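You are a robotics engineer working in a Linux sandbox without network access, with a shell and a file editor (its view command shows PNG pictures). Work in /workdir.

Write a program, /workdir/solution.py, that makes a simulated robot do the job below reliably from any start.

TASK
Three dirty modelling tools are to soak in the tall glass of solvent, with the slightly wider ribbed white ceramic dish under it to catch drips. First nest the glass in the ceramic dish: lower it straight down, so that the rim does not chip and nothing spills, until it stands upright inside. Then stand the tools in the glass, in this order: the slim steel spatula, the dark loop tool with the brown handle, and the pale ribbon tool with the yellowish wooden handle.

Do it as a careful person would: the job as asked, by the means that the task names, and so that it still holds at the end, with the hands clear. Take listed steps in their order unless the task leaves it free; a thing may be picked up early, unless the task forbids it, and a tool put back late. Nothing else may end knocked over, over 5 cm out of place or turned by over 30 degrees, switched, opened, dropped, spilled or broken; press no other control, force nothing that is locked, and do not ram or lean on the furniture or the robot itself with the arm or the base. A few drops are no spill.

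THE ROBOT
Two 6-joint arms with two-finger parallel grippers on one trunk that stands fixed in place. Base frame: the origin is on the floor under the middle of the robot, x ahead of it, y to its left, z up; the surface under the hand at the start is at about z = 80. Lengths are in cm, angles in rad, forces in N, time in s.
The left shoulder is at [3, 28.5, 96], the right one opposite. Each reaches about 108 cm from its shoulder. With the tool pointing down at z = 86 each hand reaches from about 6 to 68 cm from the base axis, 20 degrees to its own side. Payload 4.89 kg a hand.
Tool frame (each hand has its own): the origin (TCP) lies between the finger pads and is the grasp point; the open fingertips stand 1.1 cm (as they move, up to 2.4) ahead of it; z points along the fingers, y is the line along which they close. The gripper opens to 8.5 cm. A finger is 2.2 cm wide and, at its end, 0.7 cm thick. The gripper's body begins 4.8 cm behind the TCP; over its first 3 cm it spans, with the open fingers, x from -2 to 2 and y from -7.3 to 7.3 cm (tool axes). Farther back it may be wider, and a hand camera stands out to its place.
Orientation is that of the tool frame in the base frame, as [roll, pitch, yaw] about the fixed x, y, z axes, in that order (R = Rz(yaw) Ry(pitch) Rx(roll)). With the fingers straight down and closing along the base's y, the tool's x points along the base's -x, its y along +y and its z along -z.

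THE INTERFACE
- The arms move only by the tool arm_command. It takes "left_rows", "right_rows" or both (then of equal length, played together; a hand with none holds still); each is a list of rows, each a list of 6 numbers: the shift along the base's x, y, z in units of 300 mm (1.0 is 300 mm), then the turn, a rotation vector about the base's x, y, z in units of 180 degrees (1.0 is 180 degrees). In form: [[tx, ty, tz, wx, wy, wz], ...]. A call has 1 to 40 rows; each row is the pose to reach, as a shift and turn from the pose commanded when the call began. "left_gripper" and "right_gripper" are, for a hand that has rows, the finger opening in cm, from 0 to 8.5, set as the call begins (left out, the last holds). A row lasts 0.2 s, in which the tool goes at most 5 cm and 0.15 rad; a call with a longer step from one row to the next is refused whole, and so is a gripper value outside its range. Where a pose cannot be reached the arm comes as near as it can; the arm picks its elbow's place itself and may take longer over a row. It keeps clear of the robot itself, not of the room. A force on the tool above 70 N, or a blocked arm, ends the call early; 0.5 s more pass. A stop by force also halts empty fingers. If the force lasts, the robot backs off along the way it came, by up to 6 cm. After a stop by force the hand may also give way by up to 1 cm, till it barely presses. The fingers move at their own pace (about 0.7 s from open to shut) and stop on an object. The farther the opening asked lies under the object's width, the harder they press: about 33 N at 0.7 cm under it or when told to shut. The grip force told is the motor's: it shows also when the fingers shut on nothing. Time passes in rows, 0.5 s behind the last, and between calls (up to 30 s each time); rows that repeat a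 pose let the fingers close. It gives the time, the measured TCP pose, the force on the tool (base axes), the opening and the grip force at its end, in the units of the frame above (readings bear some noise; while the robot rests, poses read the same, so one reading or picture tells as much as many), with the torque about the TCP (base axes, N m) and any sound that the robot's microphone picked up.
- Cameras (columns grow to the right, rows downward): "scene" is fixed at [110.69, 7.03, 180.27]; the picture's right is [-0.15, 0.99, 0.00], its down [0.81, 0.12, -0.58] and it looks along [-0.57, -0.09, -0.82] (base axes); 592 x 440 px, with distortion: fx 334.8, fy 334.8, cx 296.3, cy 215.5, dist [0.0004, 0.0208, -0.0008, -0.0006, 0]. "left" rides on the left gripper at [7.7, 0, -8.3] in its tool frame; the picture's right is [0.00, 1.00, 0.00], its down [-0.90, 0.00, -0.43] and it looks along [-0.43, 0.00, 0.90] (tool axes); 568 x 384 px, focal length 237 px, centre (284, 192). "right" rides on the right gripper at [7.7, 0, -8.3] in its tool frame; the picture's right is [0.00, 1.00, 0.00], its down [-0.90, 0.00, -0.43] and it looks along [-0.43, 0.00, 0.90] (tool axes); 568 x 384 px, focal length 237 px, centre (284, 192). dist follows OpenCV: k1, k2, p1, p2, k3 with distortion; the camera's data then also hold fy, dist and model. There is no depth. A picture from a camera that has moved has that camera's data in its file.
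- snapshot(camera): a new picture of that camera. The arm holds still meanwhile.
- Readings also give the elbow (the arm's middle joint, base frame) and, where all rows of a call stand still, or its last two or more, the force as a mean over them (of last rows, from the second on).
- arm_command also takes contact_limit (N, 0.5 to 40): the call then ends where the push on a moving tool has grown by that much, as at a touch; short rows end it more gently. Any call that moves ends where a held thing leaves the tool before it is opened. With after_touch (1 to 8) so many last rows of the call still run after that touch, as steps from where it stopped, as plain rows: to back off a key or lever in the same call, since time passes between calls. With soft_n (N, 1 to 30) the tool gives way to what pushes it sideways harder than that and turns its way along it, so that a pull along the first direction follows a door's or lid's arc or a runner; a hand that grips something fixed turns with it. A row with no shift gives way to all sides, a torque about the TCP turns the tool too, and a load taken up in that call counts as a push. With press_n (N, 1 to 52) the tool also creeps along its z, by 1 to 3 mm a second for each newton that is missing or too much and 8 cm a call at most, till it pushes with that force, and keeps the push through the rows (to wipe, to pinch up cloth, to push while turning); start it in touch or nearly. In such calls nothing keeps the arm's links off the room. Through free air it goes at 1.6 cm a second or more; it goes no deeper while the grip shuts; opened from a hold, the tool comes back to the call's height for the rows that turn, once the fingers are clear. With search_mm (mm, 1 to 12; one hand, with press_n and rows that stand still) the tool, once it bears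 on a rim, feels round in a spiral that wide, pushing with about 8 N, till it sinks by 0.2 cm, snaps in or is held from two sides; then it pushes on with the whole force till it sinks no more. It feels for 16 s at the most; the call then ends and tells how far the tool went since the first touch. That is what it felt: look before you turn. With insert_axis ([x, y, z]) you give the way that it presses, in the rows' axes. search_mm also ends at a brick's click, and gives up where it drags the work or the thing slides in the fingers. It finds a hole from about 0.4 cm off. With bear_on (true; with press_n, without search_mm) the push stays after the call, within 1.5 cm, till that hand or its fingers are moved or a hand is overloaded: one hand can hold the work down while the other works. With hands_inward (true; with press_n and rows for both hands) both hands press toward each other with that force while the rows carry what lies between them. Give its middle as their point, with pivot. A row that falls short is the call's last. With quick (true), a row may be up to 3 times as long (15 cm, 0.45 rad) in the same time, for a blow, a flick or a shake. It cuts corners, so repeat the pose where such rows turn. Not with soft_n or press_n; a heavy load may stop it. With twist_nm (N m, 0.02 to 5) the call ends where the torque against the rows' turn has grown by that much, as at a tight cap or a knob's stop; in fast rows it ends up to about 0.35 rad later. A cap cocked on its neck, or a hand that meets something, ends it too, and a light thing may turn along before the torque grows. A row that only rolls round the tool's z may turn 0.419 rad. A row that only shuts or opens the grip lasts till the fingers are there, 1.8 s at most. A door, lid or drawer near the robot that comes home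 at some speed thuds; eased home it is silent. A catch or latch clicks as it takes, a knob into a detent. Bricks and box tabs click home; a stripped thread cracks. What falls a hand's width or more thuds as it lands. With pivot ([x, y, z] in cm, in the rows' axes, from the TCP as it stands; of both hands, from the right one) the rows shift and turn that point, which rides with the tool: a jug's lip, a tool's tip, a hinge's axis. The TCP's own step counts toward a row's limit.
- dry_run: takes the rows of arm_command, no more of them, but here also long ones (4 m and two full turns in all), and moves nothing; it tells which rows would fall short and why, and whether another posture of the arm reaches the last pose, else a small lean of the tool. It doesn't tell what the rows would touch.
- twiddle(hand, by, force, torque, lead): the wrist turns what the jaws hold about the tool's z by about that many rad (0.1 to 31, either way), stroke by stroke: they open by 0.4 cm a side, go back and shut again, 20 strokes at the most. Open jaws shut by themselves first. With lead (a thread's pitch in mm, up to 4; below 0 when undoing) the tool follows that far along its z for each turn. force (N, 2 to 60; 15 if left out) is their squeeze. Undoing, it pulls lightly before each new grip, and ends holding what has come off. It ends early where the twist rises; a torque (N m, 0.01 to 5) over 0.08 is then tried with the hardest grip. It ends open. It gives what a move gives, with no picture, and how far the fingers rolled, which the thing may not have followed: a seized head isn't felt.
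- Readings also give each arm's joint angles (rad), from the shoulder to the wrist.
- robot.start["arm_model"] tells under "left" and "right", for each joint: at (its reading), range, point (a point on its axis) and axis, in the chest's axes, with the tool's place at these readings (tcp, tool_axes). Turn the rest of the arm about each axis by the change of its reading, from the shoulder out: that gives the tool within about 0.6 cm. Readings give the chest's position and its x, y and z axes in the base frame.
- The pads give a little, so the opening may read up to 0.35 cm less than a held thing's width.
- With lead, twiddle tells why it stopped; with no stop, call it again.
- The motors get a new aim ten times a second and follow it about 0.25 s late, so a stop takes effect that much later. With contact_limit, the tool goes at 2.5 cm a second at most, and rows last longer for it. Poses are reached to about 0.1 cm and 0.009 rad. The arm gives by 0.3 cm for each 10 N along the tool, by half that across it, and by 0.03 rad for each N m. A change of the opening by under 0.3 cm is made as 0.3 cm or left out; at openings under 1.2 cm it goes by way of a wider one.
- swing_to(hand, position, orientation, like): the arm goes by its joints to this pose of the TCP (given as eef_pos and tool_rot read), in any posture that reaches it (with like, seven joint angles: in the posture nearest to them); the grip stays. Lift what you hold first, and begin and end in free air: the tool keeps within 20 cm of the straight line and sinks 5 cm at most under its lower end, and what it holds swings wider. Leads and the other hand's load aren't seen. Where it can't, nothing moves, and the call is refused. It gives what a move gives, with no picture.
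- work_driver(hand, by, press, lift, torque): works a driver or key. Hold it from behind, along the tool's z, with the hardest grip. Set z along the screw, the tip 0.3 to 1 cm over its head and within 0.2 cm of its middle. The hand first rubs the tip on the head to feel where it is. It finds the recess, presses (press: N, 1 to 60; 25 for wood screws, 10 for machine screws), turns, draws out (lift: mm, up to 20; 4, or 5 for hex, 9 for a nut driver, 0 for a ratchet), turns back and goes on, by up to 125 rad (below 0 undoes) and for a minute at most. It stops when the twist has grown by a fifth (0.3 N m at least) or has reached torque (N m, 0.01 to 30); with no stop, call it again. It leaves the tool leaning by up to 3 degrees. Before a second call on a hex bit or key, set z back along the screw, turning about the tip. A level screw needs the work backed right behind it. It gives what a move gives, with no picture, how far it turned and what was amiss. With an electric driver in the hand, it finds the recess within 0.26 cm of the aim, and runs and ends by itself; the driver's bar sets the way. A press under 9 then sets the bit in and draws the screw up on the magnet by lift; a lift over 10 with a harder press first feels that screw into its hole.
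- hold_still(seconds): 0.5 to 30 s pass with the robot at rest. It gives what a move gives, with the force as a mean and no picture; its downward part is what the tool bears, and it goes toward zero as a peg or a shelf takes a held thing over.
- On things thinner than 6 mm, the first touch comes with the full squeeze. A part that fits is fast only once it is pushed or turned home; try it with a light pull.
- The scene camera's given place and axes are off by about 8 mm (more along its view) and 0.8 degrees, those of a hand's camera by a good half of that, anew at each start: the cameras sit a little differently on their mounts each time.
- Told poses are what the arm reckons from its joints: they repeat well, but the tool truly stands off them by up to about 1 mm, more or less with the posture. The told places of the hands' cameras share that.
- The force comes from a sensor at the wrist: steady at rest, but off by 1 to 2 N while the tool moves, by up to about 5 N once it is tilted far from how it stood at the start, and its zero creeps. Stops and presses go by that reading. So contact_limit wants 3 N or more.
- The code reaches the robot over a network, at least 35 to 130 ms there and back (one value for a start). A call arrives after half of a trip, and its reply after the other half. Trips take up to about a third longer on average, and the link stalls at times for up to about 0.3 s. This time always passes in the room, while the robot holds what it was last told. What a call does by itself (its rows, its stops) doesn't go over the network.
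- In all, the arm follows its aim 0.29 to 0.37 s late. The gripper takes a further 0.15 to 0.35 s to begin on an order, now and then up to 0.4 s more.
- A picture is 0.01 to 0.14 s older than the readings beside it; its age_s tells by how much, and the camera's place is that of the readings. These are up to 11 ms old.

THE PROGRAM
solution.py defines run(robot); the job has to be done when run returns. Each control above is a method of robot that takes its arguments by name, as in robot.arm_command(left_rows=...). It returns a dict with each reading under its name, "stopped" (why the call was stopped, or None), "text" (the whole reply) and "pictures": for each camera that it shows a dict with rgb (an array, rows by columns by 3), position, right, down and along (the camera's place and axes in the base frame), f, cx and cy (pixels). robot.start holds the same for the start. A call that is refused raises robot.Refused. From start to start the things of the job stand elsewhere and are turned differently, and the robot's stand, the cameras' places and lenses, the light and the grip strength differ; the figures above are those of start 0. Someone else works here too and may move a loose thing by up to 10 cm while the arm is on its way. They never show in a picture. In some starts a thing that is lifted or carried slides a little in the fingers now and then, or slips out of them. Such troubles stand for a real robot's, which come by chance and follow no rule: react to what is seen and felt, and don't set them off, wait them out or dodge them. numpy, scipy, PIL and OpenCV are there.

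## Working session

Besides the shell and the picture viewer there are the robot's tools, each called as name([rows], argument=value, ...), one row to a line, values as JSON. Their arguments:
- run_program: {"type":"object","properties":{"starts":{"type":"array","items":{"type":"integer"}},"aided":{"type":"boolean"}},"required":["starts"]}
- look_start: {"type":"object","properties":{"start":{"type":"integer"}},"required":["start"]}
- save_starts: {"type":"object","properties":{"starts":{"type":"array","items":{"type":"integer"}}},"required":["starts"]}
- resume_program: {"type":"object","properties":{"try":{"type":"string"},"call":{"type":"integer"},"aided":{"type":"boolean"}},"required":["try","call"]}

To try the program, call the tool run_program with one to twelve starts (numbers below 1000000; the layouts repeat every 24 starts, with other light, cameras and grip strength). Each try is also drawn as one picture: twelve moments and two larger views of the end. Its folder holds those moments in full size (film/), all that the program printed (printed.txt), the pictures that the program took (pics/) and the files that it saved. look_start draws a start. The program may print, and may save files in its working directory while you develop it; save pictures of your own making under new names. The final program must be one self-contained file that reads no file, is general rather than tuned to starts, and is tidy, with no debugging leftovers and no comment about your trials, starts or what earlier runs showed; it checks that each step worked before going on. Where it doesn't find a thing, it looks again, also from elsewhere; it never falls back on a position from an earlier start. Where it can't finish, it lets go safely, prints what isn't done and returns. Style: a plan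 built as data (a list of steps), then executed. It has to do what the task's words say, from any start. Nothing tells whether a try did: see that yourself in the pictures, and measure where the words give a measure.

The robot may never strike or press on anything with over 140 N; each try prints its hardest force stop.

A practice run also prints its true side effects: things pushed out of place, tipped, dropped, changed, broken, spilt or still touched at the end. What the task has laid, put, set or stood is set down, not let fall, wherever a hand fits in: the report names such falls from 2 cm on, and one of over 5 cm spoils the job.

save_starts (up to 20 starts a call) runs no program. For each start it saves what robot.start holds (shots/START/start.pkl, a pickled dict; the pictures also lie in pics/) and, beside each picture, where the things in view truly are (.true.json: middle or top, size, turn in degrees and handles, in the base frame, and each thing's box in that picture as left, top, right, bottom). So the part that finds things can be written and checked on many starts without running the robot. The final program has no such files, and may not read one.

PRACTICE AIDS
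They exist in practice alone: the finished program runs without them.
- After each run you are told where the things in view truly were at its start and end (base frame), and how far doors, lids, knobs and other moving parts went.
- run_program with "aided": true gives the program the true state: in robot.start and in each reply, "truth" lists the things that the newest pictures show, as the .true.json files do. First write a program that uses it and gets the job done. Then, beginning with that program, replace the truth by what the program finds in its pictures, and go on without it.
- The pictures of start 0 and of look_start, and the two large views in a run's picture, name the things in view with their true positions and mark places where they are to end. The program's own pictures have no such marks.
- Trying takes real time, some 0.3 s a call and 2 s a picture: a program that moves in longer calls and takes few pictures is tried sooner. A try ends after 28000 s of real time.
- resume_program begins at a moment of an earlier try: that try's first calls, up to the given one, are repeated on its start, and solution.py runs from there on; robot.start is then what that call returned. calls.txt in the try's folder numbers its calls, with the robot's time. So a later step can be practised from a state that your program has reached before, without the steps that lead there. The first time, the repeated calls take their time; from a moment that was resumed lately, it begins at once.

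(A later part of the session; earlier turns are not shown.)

```bash
cd /workdir && for s in 1014 1003; do grep -v "MOVED clay" runs/047_start$s/log.txt | cut -c1-200 | awk '/pretend/{f=1} f' | awk '!/fit_rim/ || ($NF+0>0.2)' | head -50; echo; done; grep -n "RIM_SEEN" src/*.py; cat src/d_ring.py
```

```text
  214  262 PRINT pretend height 5.980000000000004
  214  263     pic 47 call 112 left carry_glass [ 12.4    6.24 105.95]
  214  263       MOVED tall glass [26.5, 6.7, 88.4] -56.0 1 [80.8, 95.9]
  214  263     pic 48 call 113 right carry_glass/glass_slide [26.56  6.67 93.48]
  214  263     fit_rim ['glass'] -> ([26.07  6.35 96.75], 0.25) 
  214  263     fit_rim ['glass'] -> ([26.09  6.43 96.5 ], 0.30) 
  214  263     fit_rim ['glass'] -> ([26.37  6.67 96.25], 0.43) 
  214  263     fit_rim ['glass'] -> ([26.43  6.67 96.  ], 0.57) 
  214  263     fit_rim ['glass'] -> ([26.52  6.69 95.75], 0.66) 
  214  263     fit_rim ['glass'] -> ([26.73  6.63 95.5 ], 0.40) 
  214  263     fit_rim ['glass'] -> ([26.88  6.59 95.25], 0.52) 
  214  263     fit_rim ['glass'] -> ([27.03  6.58 95.  ], 0.43) 
  214  263     fit_rim ['glass'] -> ([27.07  6.5  94.75], 0.36) 
  214  263    glass_slide  -> 6.65 
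  214  263     fit_rim ['dish'] -> ([26.56  6.74 84.6 ], 0.86) 
  214  263    sight ['dish'] -> True (array([26.56,  6.74, 84.6 ]), 'TRUE [26.6, 7.0, 82.3] yaw 78.0 tilt 0 z [80.0, 84.6]')
  215  265    feel  -> True (array([-0.03,  0.02,  1.36]), [3.6, 2.7, -1.4], 6.17)
  215  265   lower_glass  -> None 
  218  267   grip  -> 8.52 
  230  280     pic 49 call 120 right look_into_glass [38.99 -0.56 99.27]
  240  289     pic 50 call 123 left look_into_glass [ 29.46  20.21 100.54]
  244  294     pic 51 call 125 left look_into_glass [ 26.6   18.44 103.39]
  252  302     pic 52 call 128 right look_into_glass [ 21.34   3.71 107.66]
  256  306     pic 53 call 130 right look_into_glass [ 26.57   0.67 107.68]
  256  307     fit_rim ['glass'] -> ([26.19  6.57 95.7 ], 0.64) 
  256  307     fit_rim ['glass'] -> ([26.43  6.65 95.7 ], 0.95) 
  256  307     fit_rim ['glass'] -> ([26.37  6.78 95.7 ], 0.95) 
  256  307     fit_rim ['glass'] -> ([26.26  6.82 95.7 ], 0.93) 
  256  307    sight ['glass'] -> True (array([26.32,  6.71, 95.7 ]), 'TRUE [26.4, 6.7, 88.3] yaw -56.0 tilt 0 z [80.8, 95.8]')
  256  307     fit_rim ['dish'] -> ([26.67  6.97 84.6 ], 0.87) 
  256  307     fit_rim ['dish'] -> ([26.58  6.97 84.6 ], 0.87) 
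  256  307     fit_rim ['dish'] -> ([26.45  7.01 84.6 ], 0.82) 
  256  307     fit_rim ['dish'] -> ([26.34  7.03 84.6 ], 0.83) 
  256  307     fit_rim ['dish'] -> ([26.51  6.84 84.6 ], 0.81) 
  256  307    sight ['dish'] -> True (array([26.51,  6.96, 84.6 ]), 'TRUE [26.6, 7.0, 82.3] yaw 78.0 tilt 0 z [80.0, 84.6]')
  261  310 PRINT Done: the glass stands in the dish with the tools in it.

  208  272 PRINT pretend height 6.060000000000002
  208  273     pic 47 call 109 left carry_glass [ 32.12  -3.13 110.67]
  208  273       MOVED tall glass [23.0, -17.2, 88.4] -166.0 1 [80.8, 95.9]
  208  274     pic 48 call 110 right carry_glass/glass_slide [ 22.9  -17.15  93.56]
  208  274     fit_rim ['glass'] -> ([ 22.82 -16.96  96.25], 0.30) 
  208  274     fit_rim ['glass'] -> ([ 22.77 -17.06  96.  ], 0.44) 
  208  274     fit_rim ['glass'] -> ([ 22.82 -17.19  95.75], 0.50) 
  208  274     fit_rim ['glass'] -> ([ 22.77 -17.47  95.5 ], 0.40) 
  208  274     fit_rim ['glass'] -> ([ 22.82 -17.71  95.25], 0.37) 
  208  274    glass_slide  -> 6.65 
  208  274     fit_rim ['dish'] -> ([ 22.94 -16.97  84.6 ], 0.85) 
  208  274    sight ['dish'] -> True (array([ 22.94, -16.97,  84.6 ]), 'TRUE [22.9, -17.1, 82.3] yaw -84.0 tilt 0 z [80.0, 84.6]')
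  209  276    feel  -> True (array([-0.01,  0.02,  1.35]), [1.3, 1.4, -1.5], 6.29)
  209  276   lower_glass  -> None 
  212  278   grip  -> 8.51 
  222  289     pic 49 call 116 right look_into_glass [ 32.11 -27.27 100.43]
  225  293     pic 50 call 118 right look_into_glass [ 34.25 -14.17 103.51]
  229  298     pic 51 call 120 right look_into_glass [ 19.94 -11.96 107.6 ]
  233  303     pic 52 call 122 right look_into_glass [ 17.04 -18.65 107.64]
  238  308     pic 53 call 124 right look_into_glass [ 28.87 -27.31 103.48]
  238  308     fit_rim ['glass'] -> ([ 22.99 -17.09  95.7 ], 0.93) 
  238  308     fit_rim ['glass'] -> ([ 23.01 -17.01  95.7 ], 0.92) 
  238  308     fit_rim ['glass'] -> ([ 23.04 -16.88  95.7 ], 0.81) 
  238  308    sight ['glass'] -> True (array([ 23.01, -17.  ,  95.7 ]), 'TRUE [23.1, -17.1, 88.3] yaw -166.0 tilt 0 z [80.8, 95.8]')
  238  308     fit_rim ['dish'] -> ([ 23.06 -16.87  84.6 ], 0.74) 
  238  308     fit_rim ['dish'] -> ([ 22.87 -16.72  84.6 ], 0.87) 
  238  308     fit_rim ['dish'] -> ([ 22.59 -16.83  84.6 ], 0.88) 
  238  308     fit_rim ['dish'] -> ([ 22.56 -16.95  84.6 ], 0.91) 
  238  308     fit_rim ['dish'] -> ([ 22.87 -17.04  84.6 ], 0.69) 
  238  308    sight ['dish'] -> True (array([ 22.78, -16.88,  84.6 ]), 'TRUE [22.9, -17.1, 82.3] yaw -84.0 tilt 0 z [80.0, 84.6]')
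  238  308    fit_rim ['glass'] -> ([ 22.99 -17.    95.76], 0.74) [array([0.17, 0.27]), array([-0.01,  0.27]), array([0.88, 1.  ]), array([0.92, 1.  ]), array([0.68, 0.83])]
  241  311 PRINT Done: the glass stands in the dish with the tools in it.

src/d_ring.py:20:RIM_SEEN = 0.5
src/d_ring.py:75:    showing = [p for p, m in zip(pictures, maps) if m[around].max() > 0.7 * RIM_SEEN]
src/d_ring.py:79:    return np.average(centres, axis=0, weights=scores) if np.mean(scores) > RIM_SEEN else None
src/h_job.py:182:        return score > 0.7 * RIM_SEEN and np.linalg.norm(rim - known) < 0.4
src/h_job.py:297:        if score < 0.7 * RIM_SEEN:
# ---------------------------------------------------------------- finding the glass and the dish

@dataclass(frozen=True)
class Vessel:
    """A round vessel, known by its rim: a dark (-1) or bright (+1) line in one colour channel."""
    name: str
    height: float
    radius: float
    rim_radius: float
    rim_flank: float
    channel: int
    polarity: int
    backdrop: float       # the rim shows only against ground that is lighter (or darker) than this
    floor: float


GLASS = Vessel("glass", 14.9, 3.2, 3.11, 0.32, 0, -1, 35, 1.3)
DISH = Vessel("dish", 4.6, 4.5, 4.28, 0.45, 2, 1, 240, 0.8)
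GLASS_BORE = 2.85
RIM_SEEN = 0.5
SPOKES = np.array([heading(a) for a in np.linspace(0, 2 * np.pi, 48, endpoint=False)])


def rim_strength(inside, on, outside):
    return np.tanh(np.clip(on - np.maximum(inside, outside), -0.05, None) / 0.2)


def rim_image(picture, vessel):
    return vessel.polarity * np.log(np.float32(picture.rgb[..., vessel.channel]) + 15)


def rim_score(picture, vessel, centres):
    """How well the picture shows a rim round each centre (0 to 1), and how much of it is in view."""
    points = np.asarray(centres)[..., None, :] + vessel.rim_radius * SPOKES
    flanks = vessel.rim_flank * unit(np.cross(np.cross(UP, SPOKES), points - picture.position))
    values, seen = picture.sample(rim_image(picture, vessel), np.array([points - flanks, points, points + flanks]))
    seen = seen.all(axis=0) & (np.maximum(values[0], values[2]) < vessel.polarity * np.log(vessel.backdrop + 15))
    strength = rim_strength(*values) * seen
    return strength.sum(axis=-1) / np.maximum(seen.sum(axis=-1), len(SPOKES) / 2), seen.mean(axis=-1)


def rim_map(picture, vessel, grid, cell):
    """rim_score for a whole level grid at once."""
    values, seen = picture.sample(rim_image(picture, vessel), grid)
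    values[~seen] = np.nan
    total, count = np.zeros((2, *values.shape), np.float32)
    for spoke in SPOKES[::2]:
        strength = rim_strength(*(
            cv2.warpAffine(values, np.float32([[1, 0, -r * spoke[1] / cell], [0, 1, -r * spoke[0] / cell]]),
                           values.shape[::-1], borderValue=np.nan)
            for r in vessel.rim_radius + vessel.rim_flank * np.array([-1, 0, 1])))
        total += np.nan_to_num(strength)
        count += np.isfinite(strength)
    return total / np.maximum(count, 20)


def fit_rim(pictures, vessel, near, free_height=False):
    """The rim's centre that suits these pictures best, and its score."""
    def score(centres):
        marks = np.array([rim_score(p, vessel, centres) for p in pictures])
        return (marks[:, 0] * marks[:, 1]).sum(axis=0) / np.maximum(marks[:, 1].sum(axis=0), 0.5)

    centre = climb(score, near, (0.15, 0.15, 0.25 * free_height))
    return centre, float(score(centre))


def find_rim(pictures, vessel, z, near=(38.0, -8.0), reach=(26.0, 52.0)):
    """The centre of the vessel's rim at height z, or None if these pictures do not show it."""
    cell, margin = 0.15, np.add(reach, vessel.radius + 1)
    grid = level_grid(near[:2] - margin, near[:2] + margin, cell, z)
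    maps = [np.float16(cv2.dilate(rim_map(p, vessel, grid, cell), np.ones((3, 3)))) for p in pictures]
    votes = np.array([np.sort(np.float32(rows), axis=0)[-3:].mean(axis=0) for rows in zip(*maps)])
    peak = np.unravel_index(np.argmax(cv2.GaussianBlur(votes, (0, 0), 1.0)), votes.shape)
    around = tuple(slice(max(index - 1, 0), index + 2) for index in peak)
    showing = [p for p, m in zip(pictures, maps) if m[around].max() > 0.7 * RIM_SEEN]
    if not showing:
        return None
    centres, scores = zip(*(fit_rim([picture], vessel, grid[peak]) for picture in showing))
    return np.average(centres, axis=0, weights=scores) if np.mean(scores) > RIM_SEEN else None
```

```bash
cd /workdir && for s in 1014 1003; do grep -v "MOVED clay" runs/047_start$s/log.txt | cut -c1-200 | awk '/pretend/{exit} /plan_glass/{f=1} f' | awk '!/fit_rim/ || ($NF+0>0.25 && /glass/ && /, 0/ )' | grep -v "\['dish'\] -> (" | head -70; echo; done
```

```text
  108  138   plan_glass  -> (GP(right 12.6 az 150 150), [ 0.59 -0.56  2.34  2.29  1.27  1.4 ], [ 1.45 -0.37  2.35  2.31  2.26 -2.07]) 
  122  150     pic 32 call 71 left take_glass [ 24.39   5.06 108.79]
  122  150     fit_rim ['glass'] -> ([26.55 -5.28 94.9 ], 0.93) 
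  122  150    sight ['glass'] -> True (array([26.55, -5.28, 94.9 ]), 'TRUE [26.5, -5.3, 87.5] yaw -58.0 tilt 0 z [80.0, 95.0]')
  124  152    feel  -> False (array([ 0.08, -0.05,  0.03]), [3.6, 2.7, 1.1], 8.52)
  124  152     pic 33 call 73 left take_glass [ 24.39   5.06 108.79]
  124  152     fit_rim ['glass'] -> ([26.49 -5.3  94.9 ], 0.95) 
  124  152    sight ['glass'] -> True (array([26.49, -5.3 , 94.9 ]), 'TRUE [26.5, -5.3, 87.5] yaw -58.0 tilt 0 z [80.0, 95.0]')
  127  156    feel  -> False (array([ 0.  , -0.01,  0.04]), [3.0, 1.7, 1.2], 8.52)
  127  156     pic 34 call 75 left take_glass [ 24.39   5.06 108.79]
  127  156     fit_rim ['glass'] -> ([26.46 -5.29 94.9 ], 0.91) 
  127  156    sight ['glass'] -> True (array([26.46, -5.29, 94.9 ]), 'TRUE [26.5, -5.3, 87.5] yaw -58.0 tilt 0 z [80.0, 95.0]')
  130  159    grip  -> 6.19 
  138  172     pic 35 call 79 left carry_glass [ 12.21   6.32 105.88]
  138  172    sight ['dish'] -> True (array([26.6,  6.8, 84.6]), 'TRUE [26.6, 7.0, 82.3] yaw 78.0 tilt 0 z [80.0, 84.6]')
  143  178     pic 36 call 82 left carry_glass [ 12.22   6.32 105.88]
  143  178       MOVED tall glass [26.4, -2.5, 94.9] -57.0 0 [87.4, 102.5]
  143  178    sight ['dish'] -> True (array([26.72,  6.94, 84.6 ]), 'TRUE [26.6, 7.0, 82.3] yaw 78.0 tilt 0 z [80.0, 84.6]')
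  143  179     pic 37 call 83 right carry_glass/glass_slide [ 26.44  -2.47 100.13]
  143  179     fit_rim ['glass'] -> ([ 26.25  -2.49 102.78], 0.29) 
  143  179     fit_rim ['glass'] -> ([ 26.33  -2.4  102.53], 0.33) 
  143  179     fit_rim ['glass'] -> ([ 26.53  -2.56 102.28], 0.28) 
  143  179     fit_rim ['glass'] -> ([ 26.76  -2.69 102.03], 0.30) 
  153  192    feel  -> True (array([-0.05,  0.05,  0.61]), [2.4, 1.5, -2.0], 6.19)
  153  192   lower_glass  -> None 
  155  194   grip  -> 8.52 
  158  197 PRINT Trying to nest the glass in the dish: the glass does not hang upright in the hand.
  169  208     pic 38 call 91 left locate [ 17.6    6.92 102.04]
  169  208       MOVED tall glass [26.4, -2.4, 87.5] -57.0 0 [80.0, 95.0]
  169  208    sight ['dish'] -> True (array([26.8 ,  7.08, 84.6 ]), 'TRUE [26.6, 7.0, 82.3] yaw 78.0 tilt 0 z [80.0, 84.6]')
  174  212     pic 39 call 93 left locate [ 16.62   3.58 110.99]
  174  212     fit_rim ['glass'] -> ([26.42 -2.39 94.9 ], 0.99) 
  174  212    sight ['glass'] -> True (array([26.42, -2.39, 94.9 ]), 'TRUE [26.4, -2.4, 87.5] yaw -57.0 tilt 0 z [80.0, 95.0]')
  174  214   plan_glass  -> (GP(right 12.6 az 150 150), [ 1.4  -0.29  2.33  2.45  2.28  2.74], [ 1.45 -0.37  2.35  2.31  2.26 -2.08]) 
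  181  221     pic 40 call 96 left take_glass [ 14.8    3.57 106.43]
  181  221     fit_rim ['glass'] -> ([26.47 -2.36 94.9 ], 0.97) 
  181  221    sight ['glass'] -> True (array([26.47, -2.36, 94.9 ]), 'TRUE [26.4, -2.4, 87.5] yaw -57.0 tilt 0 z [80.0, 95.0]')
  183  223    feel  -> False (array([-0.01,  0.01, -0.02]), [3.1, 2.4, 1.5], 8.52)
  183  223     pic 41 call 98 left take_glass [ 14.82   3.57 106.43]
  183  223     fit_rim ['glass'] -> ([26.49 -2.37 94.9 ], 0.98) 
  183  223    sight ['glass'] -> True (array([26.49, -2.37, 94.9 ]), 'TRUE [26.4, -2.4, 87.5] yaw -57.0 tilt 0 z [80.0, 95.0]')
  186  226    feel  -> False (array([-0.01, -0.05,  0.01]), [3.1, 2.1, 1.2], 8.52)
  186  226     pic 42 call 100 left take_glass [ 14.81   3.57 106.43]
  186  226     fit_rim ['glass'] -> ([26.44 -2.38 94.9 ], 0.98) 
  186  226    sight ['glass'] -> True (array([26.44, -2.38, 94.9 ]), 'TRUE [26.4, -2.4, 87.5] yaw -57.0 tilt 0 z [80.0, 95.0]')
  189  230    grip  -> 6.17 
  199  243     pic 43 call 104 left carry_glass [ 12.4    6.23 105.95]
  199  243    sight ['dish'] -> True (array([26.77,  6.78, 84.6 ]), 'TRUE [26.6, 7.0, 82.3] yaw 78.0 tilt 0 z [80.0, 84.6]')
  203  248     pic 44 call 107 left carry_glass [ 12.4    6.24 105.95]
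  203  248       MOVED tall glass [26.3, -2.3, 95.0] -56.0 1 [87.4, 102.5]
  203  248    sight ['dish'] -> True (array([26.57,  6.7 , 84.6 ]), 'TRUE [26.6, 7.0, 82.3] yaw 78.0 tilt 0 z [80.0, 84.6]')
  203  249     pic 45 call 108 right carry_glass/glass_slide [ 26.42  -2.37 100.08]
  203  249     fit_rim ['glass'] -> ([ 26.25  -2.33 102.73], 0.35) 
  203  249     fit_rim ['glass'] -> ([ 26.33  -2.44 102.48], 0.29) 
  203  249     fit_rim ['glass'] -> ([ 26.7   -2.58 102.23], 0.29) 
  203  249     fit_rim ['glass'] -> ([ 26.79  -2.61 101.98], 0.27) 
  203  249    glass_slide  -> -0.35 
  206  253     pic 46 call 110 left carry_glass [ 12.39   6.24 105.94]
  206  253       MOVED tall glass [26.5, 6.8, 94.6] -56.0 1 [87.1, 102.2]
  214  262    feel  -> True (array([-0.02, -0.1 ,  0.73]), [3.6, 2.5, -1.8], 6.17)

  115  148   plan_glass  -> (GP(right 12.6 az 135 135), [0.62 0.37 1.61 2.29 0.87 2.04], [ 0.41 -0.19  2.06  2.01  0.78  0.39]) 
  130  162     pic 32 call 71 left take_glass [ 43.53 -20.   105.64]
  130  162     fit_rim ['glass'] -> ([ 40.07 -33.28  94.9 ], 0.99) 
  130  162    sight ['glass'] -> True (array([ 40.07, -33.28,  94.9 ]), 'TRUE [40.2, -33.3, 87.5] yaw -167.0 tilt 0 z [80.0, 95.0]')
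  132  164    feel  -> False (array([-0.03, -0.  ,  0.07]), [1.4, 1.4, 2.2], 8.51)
  132  164     pic 33 call 73 left take_glass [ 43.53 -20.   105.63]
  132  164     fit_rim ['glass'] -> ([ 40.09 -33.27  94.9 ], 0.99) 
  132  164    sight ['glass'] -> True (array([ 40.09, -33.27,  94.9 ]), 'TRUE [40.2, -33.3, 87.5] yaw -167.0 tilt 0 z [80.0, 95.0]')
  136  167    feel  -> False (array([ 0.04,  0.03, -0.02]), [1.2, 1.4, 2.0], 8.51)
  136  168     pic 34 call 75 left take_glass [ 43.53 -20.   105.63]
  136  168     fit_rim ['glass'] -> ([ 40.1  -33.26  94.9 ], 0.99) 
  136  168    sight ['glass'] -> True (array([ 40.1 , -33.26,  94.9 ]), 'TRUE [40.2, -33.3, 87.5] yaw -167.0 tilt 0 z [80.0, 95.0]')
  138  171    grip  -> 6.29 
  142  177     pic 35 call 78 left carry_glass [ 31.96  -2.88 110.71]
  142  177    sight ['dish'] -> True (array([ 22.89, -17.21,  84.6 ]), 'TRUE [22.9, -17.1, 82.3] yaw -84.0 tilt 0 z [80.0, 84.6]')
  148  187     pic 36 call 81 left carry_glass [ 31.97  -2.9  110.7 ]
  148  187       MOVED tall glass [32.0, -25.9, 94.4] -164.0 21 [85.9, 103.0]
  148  187    sight ['dish'] -> True (array([ 22.86, -17.18,  84.6 ]), 'TRUE [22.9, -17.1, 82.3] yaw -84.0 tilt 0 z [80.0, 84.6]')
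  148  188     pic 37 call 82 right carry_glass/glass_slide [ 29.64 -23.58 100.1 ]
  148  188     fit_rim ['glass'] -> ([ 29.94 -24.12 100.5 ], 0.35) 
  158  201    feel  -> True (array([-0.04, -0.02,  1.65]), [1.3, 1.6, -0.9], 6.33)
  158  201   lower_glass  -> None 
  160  205   grip  -> 8.51 
  163  218 PRINT Trying to nest the glass in the dish: the glass does not hang upright in the hand.
  170  225     pic 38 call 89 left locate [ 20.02  -5.95 100.63]
  170  225       MOVED tall glass [33.9, -27.9, 87.5] -166.0 0 [80.0, 95.0]
  170  225    sight ['dish'] -> True (array([ 22.92, -17.1 ,  84.6 ]), 'TRUE [22.9, -17.1, 82.3] yaw -84.0 tilt 0 z [80.0, 84.6]')
  172  228     pic 39 call 91 left locate [ 26.46  -9.64 108.66]
  172  228     fit_rim ['glass'] -> ([ 33.86 -27.99  94.9 ], 0.95) 
  172  228    sight ['glass'] -> True (array([ 33.86, -27.99,  94.9 ]), 'TRUE [33.9, -27.9, 87.5] yaw -166.0 tilt 0 z [80.0, 95.0]')
  172  230   plan_glass  -> (GP(right 12.6 az 135 135), [0.83 0.08 2.02 2.76 1.29 2.19], [ 0.42 -0.18  2.05  2.02  0.78  0.4 ]) 
  180  237     pic 40 call 94 left take_glass [ 31.39 -15.31 106.56]
  180  237     fit_rim ['glass'] -> ([ 33.85 -27.96  94.9 ], 0.99) 
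  180  237    sight ['glass'] -> True (array([ 33.85, -27.96,  94.9 ]), 'TRUE [33.9, -27.9, 87.5] yaw -166.0 tilt 0 z [80.0, 95.0]')
  182  239    feel  -> False (array([ 0.  , -0.05, -0.05]), [1.4, 1.6, 1.9], 8.51)
  182  239     pic 41 call 96 left take_glass [ 31.39 -15.33 106.56]
  182  239     fit_rim ['glass'] -> ([ 33.89 -27.96  94.9 ], 0.96) 
  182  239    sight ['glass'] -> True (array([ 33.89, -27.96,  94.9 ]), 'TRUE [33.9, -27.9, 87.5] yaw -166.0 tilt 0 z [80.0, 95.0]')
  185  242    feel  -> False (array([ 0.02, -0.07,  0.11]), [1.0, 1.6, 1.6], 8.51)
  185  242     pic 42 call 98 left take_glass [ 31.38 -15.32 106.56]
  185  242     fit_rim ['glass'] -> ([ 33.82 -27.95  94.9 ], 0.92) 
  185  242    sight ['glass'] -> True (array([ 33.82, -27.95,  94.9 ]), 'TRUE [33.9, -27.9, 87.5] yaw -166.0 tilt 0 z [80.0, 95.0]')
  188  246    grip  -> 6.29 
  191  251     pic 43 call 101 left carry_glass [ 32.18  -3.21 110.69]
  191  251    sight ['dish'] -> True (array([ 22.87, -17.19,  84.6 ]), 'TRUE [22.9, -17.1, 82.3] yaw -84.0 tilt 0 z [80.0, 84.6]')
  196  257     pic 44 call 104 left carry_glass [ 32.11  -3.13 110.67]
  196  257       MOVED tall glass [29.5, -23.7, 94.9] -166.0 0 [87.3, 102.4]
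  196  257    sight ['dish'] -> True (array([ 22.9 , -17.15,  84.6 ]), 'TRUE [22.9, -17.1, 82.3] yaw -84.0 tilt 0 z [80.0, 84.6]')
  196  258     pic 45 call 105 right carry_glass/glass_slide [ 29.46 -23.69 100.04]
  196  258     fit_rim ['glass'] -> ([ 29.33 -23.69 102.44], 0.42) 
  196  258     fit_rim ['glass'] -> ([ 29.44 -23.52 102.19], 0.41) 
  196  258     fit_rim ['glass'] -> ([ 29.39 -23.54 101.94], 0.33) 
  196  258     fit_rim ['glass'] -> ([ 29.33 -23.69 101.44], 0.29) 
  196  258     fit_rim ['glass'] -> ([ 29.31 -23.67 101.19], 0.27) 
  196  258    glass_slide  -> -0.10 
  200  262     pic 46 call 107 left carry_glass [ 32.11  -3.13 110.67]
  200  262       MOVED tall glass [23.0, -17.2, 94.8] -166.0 1 [87.3, 102.4]
  208  272    feel  -> True (array([-0.05,  0.01,  0.56]), [0.9, 1.4, -1.5], 6.29)
```

```bash
cd /workdir && cat src/*.py > solution.py && cp -r src src_ctx10a && python3 -c "import solution" && md5sum solution.py
```

```text
90c939fb9eb29f6952412079d377de04  solution.py
```

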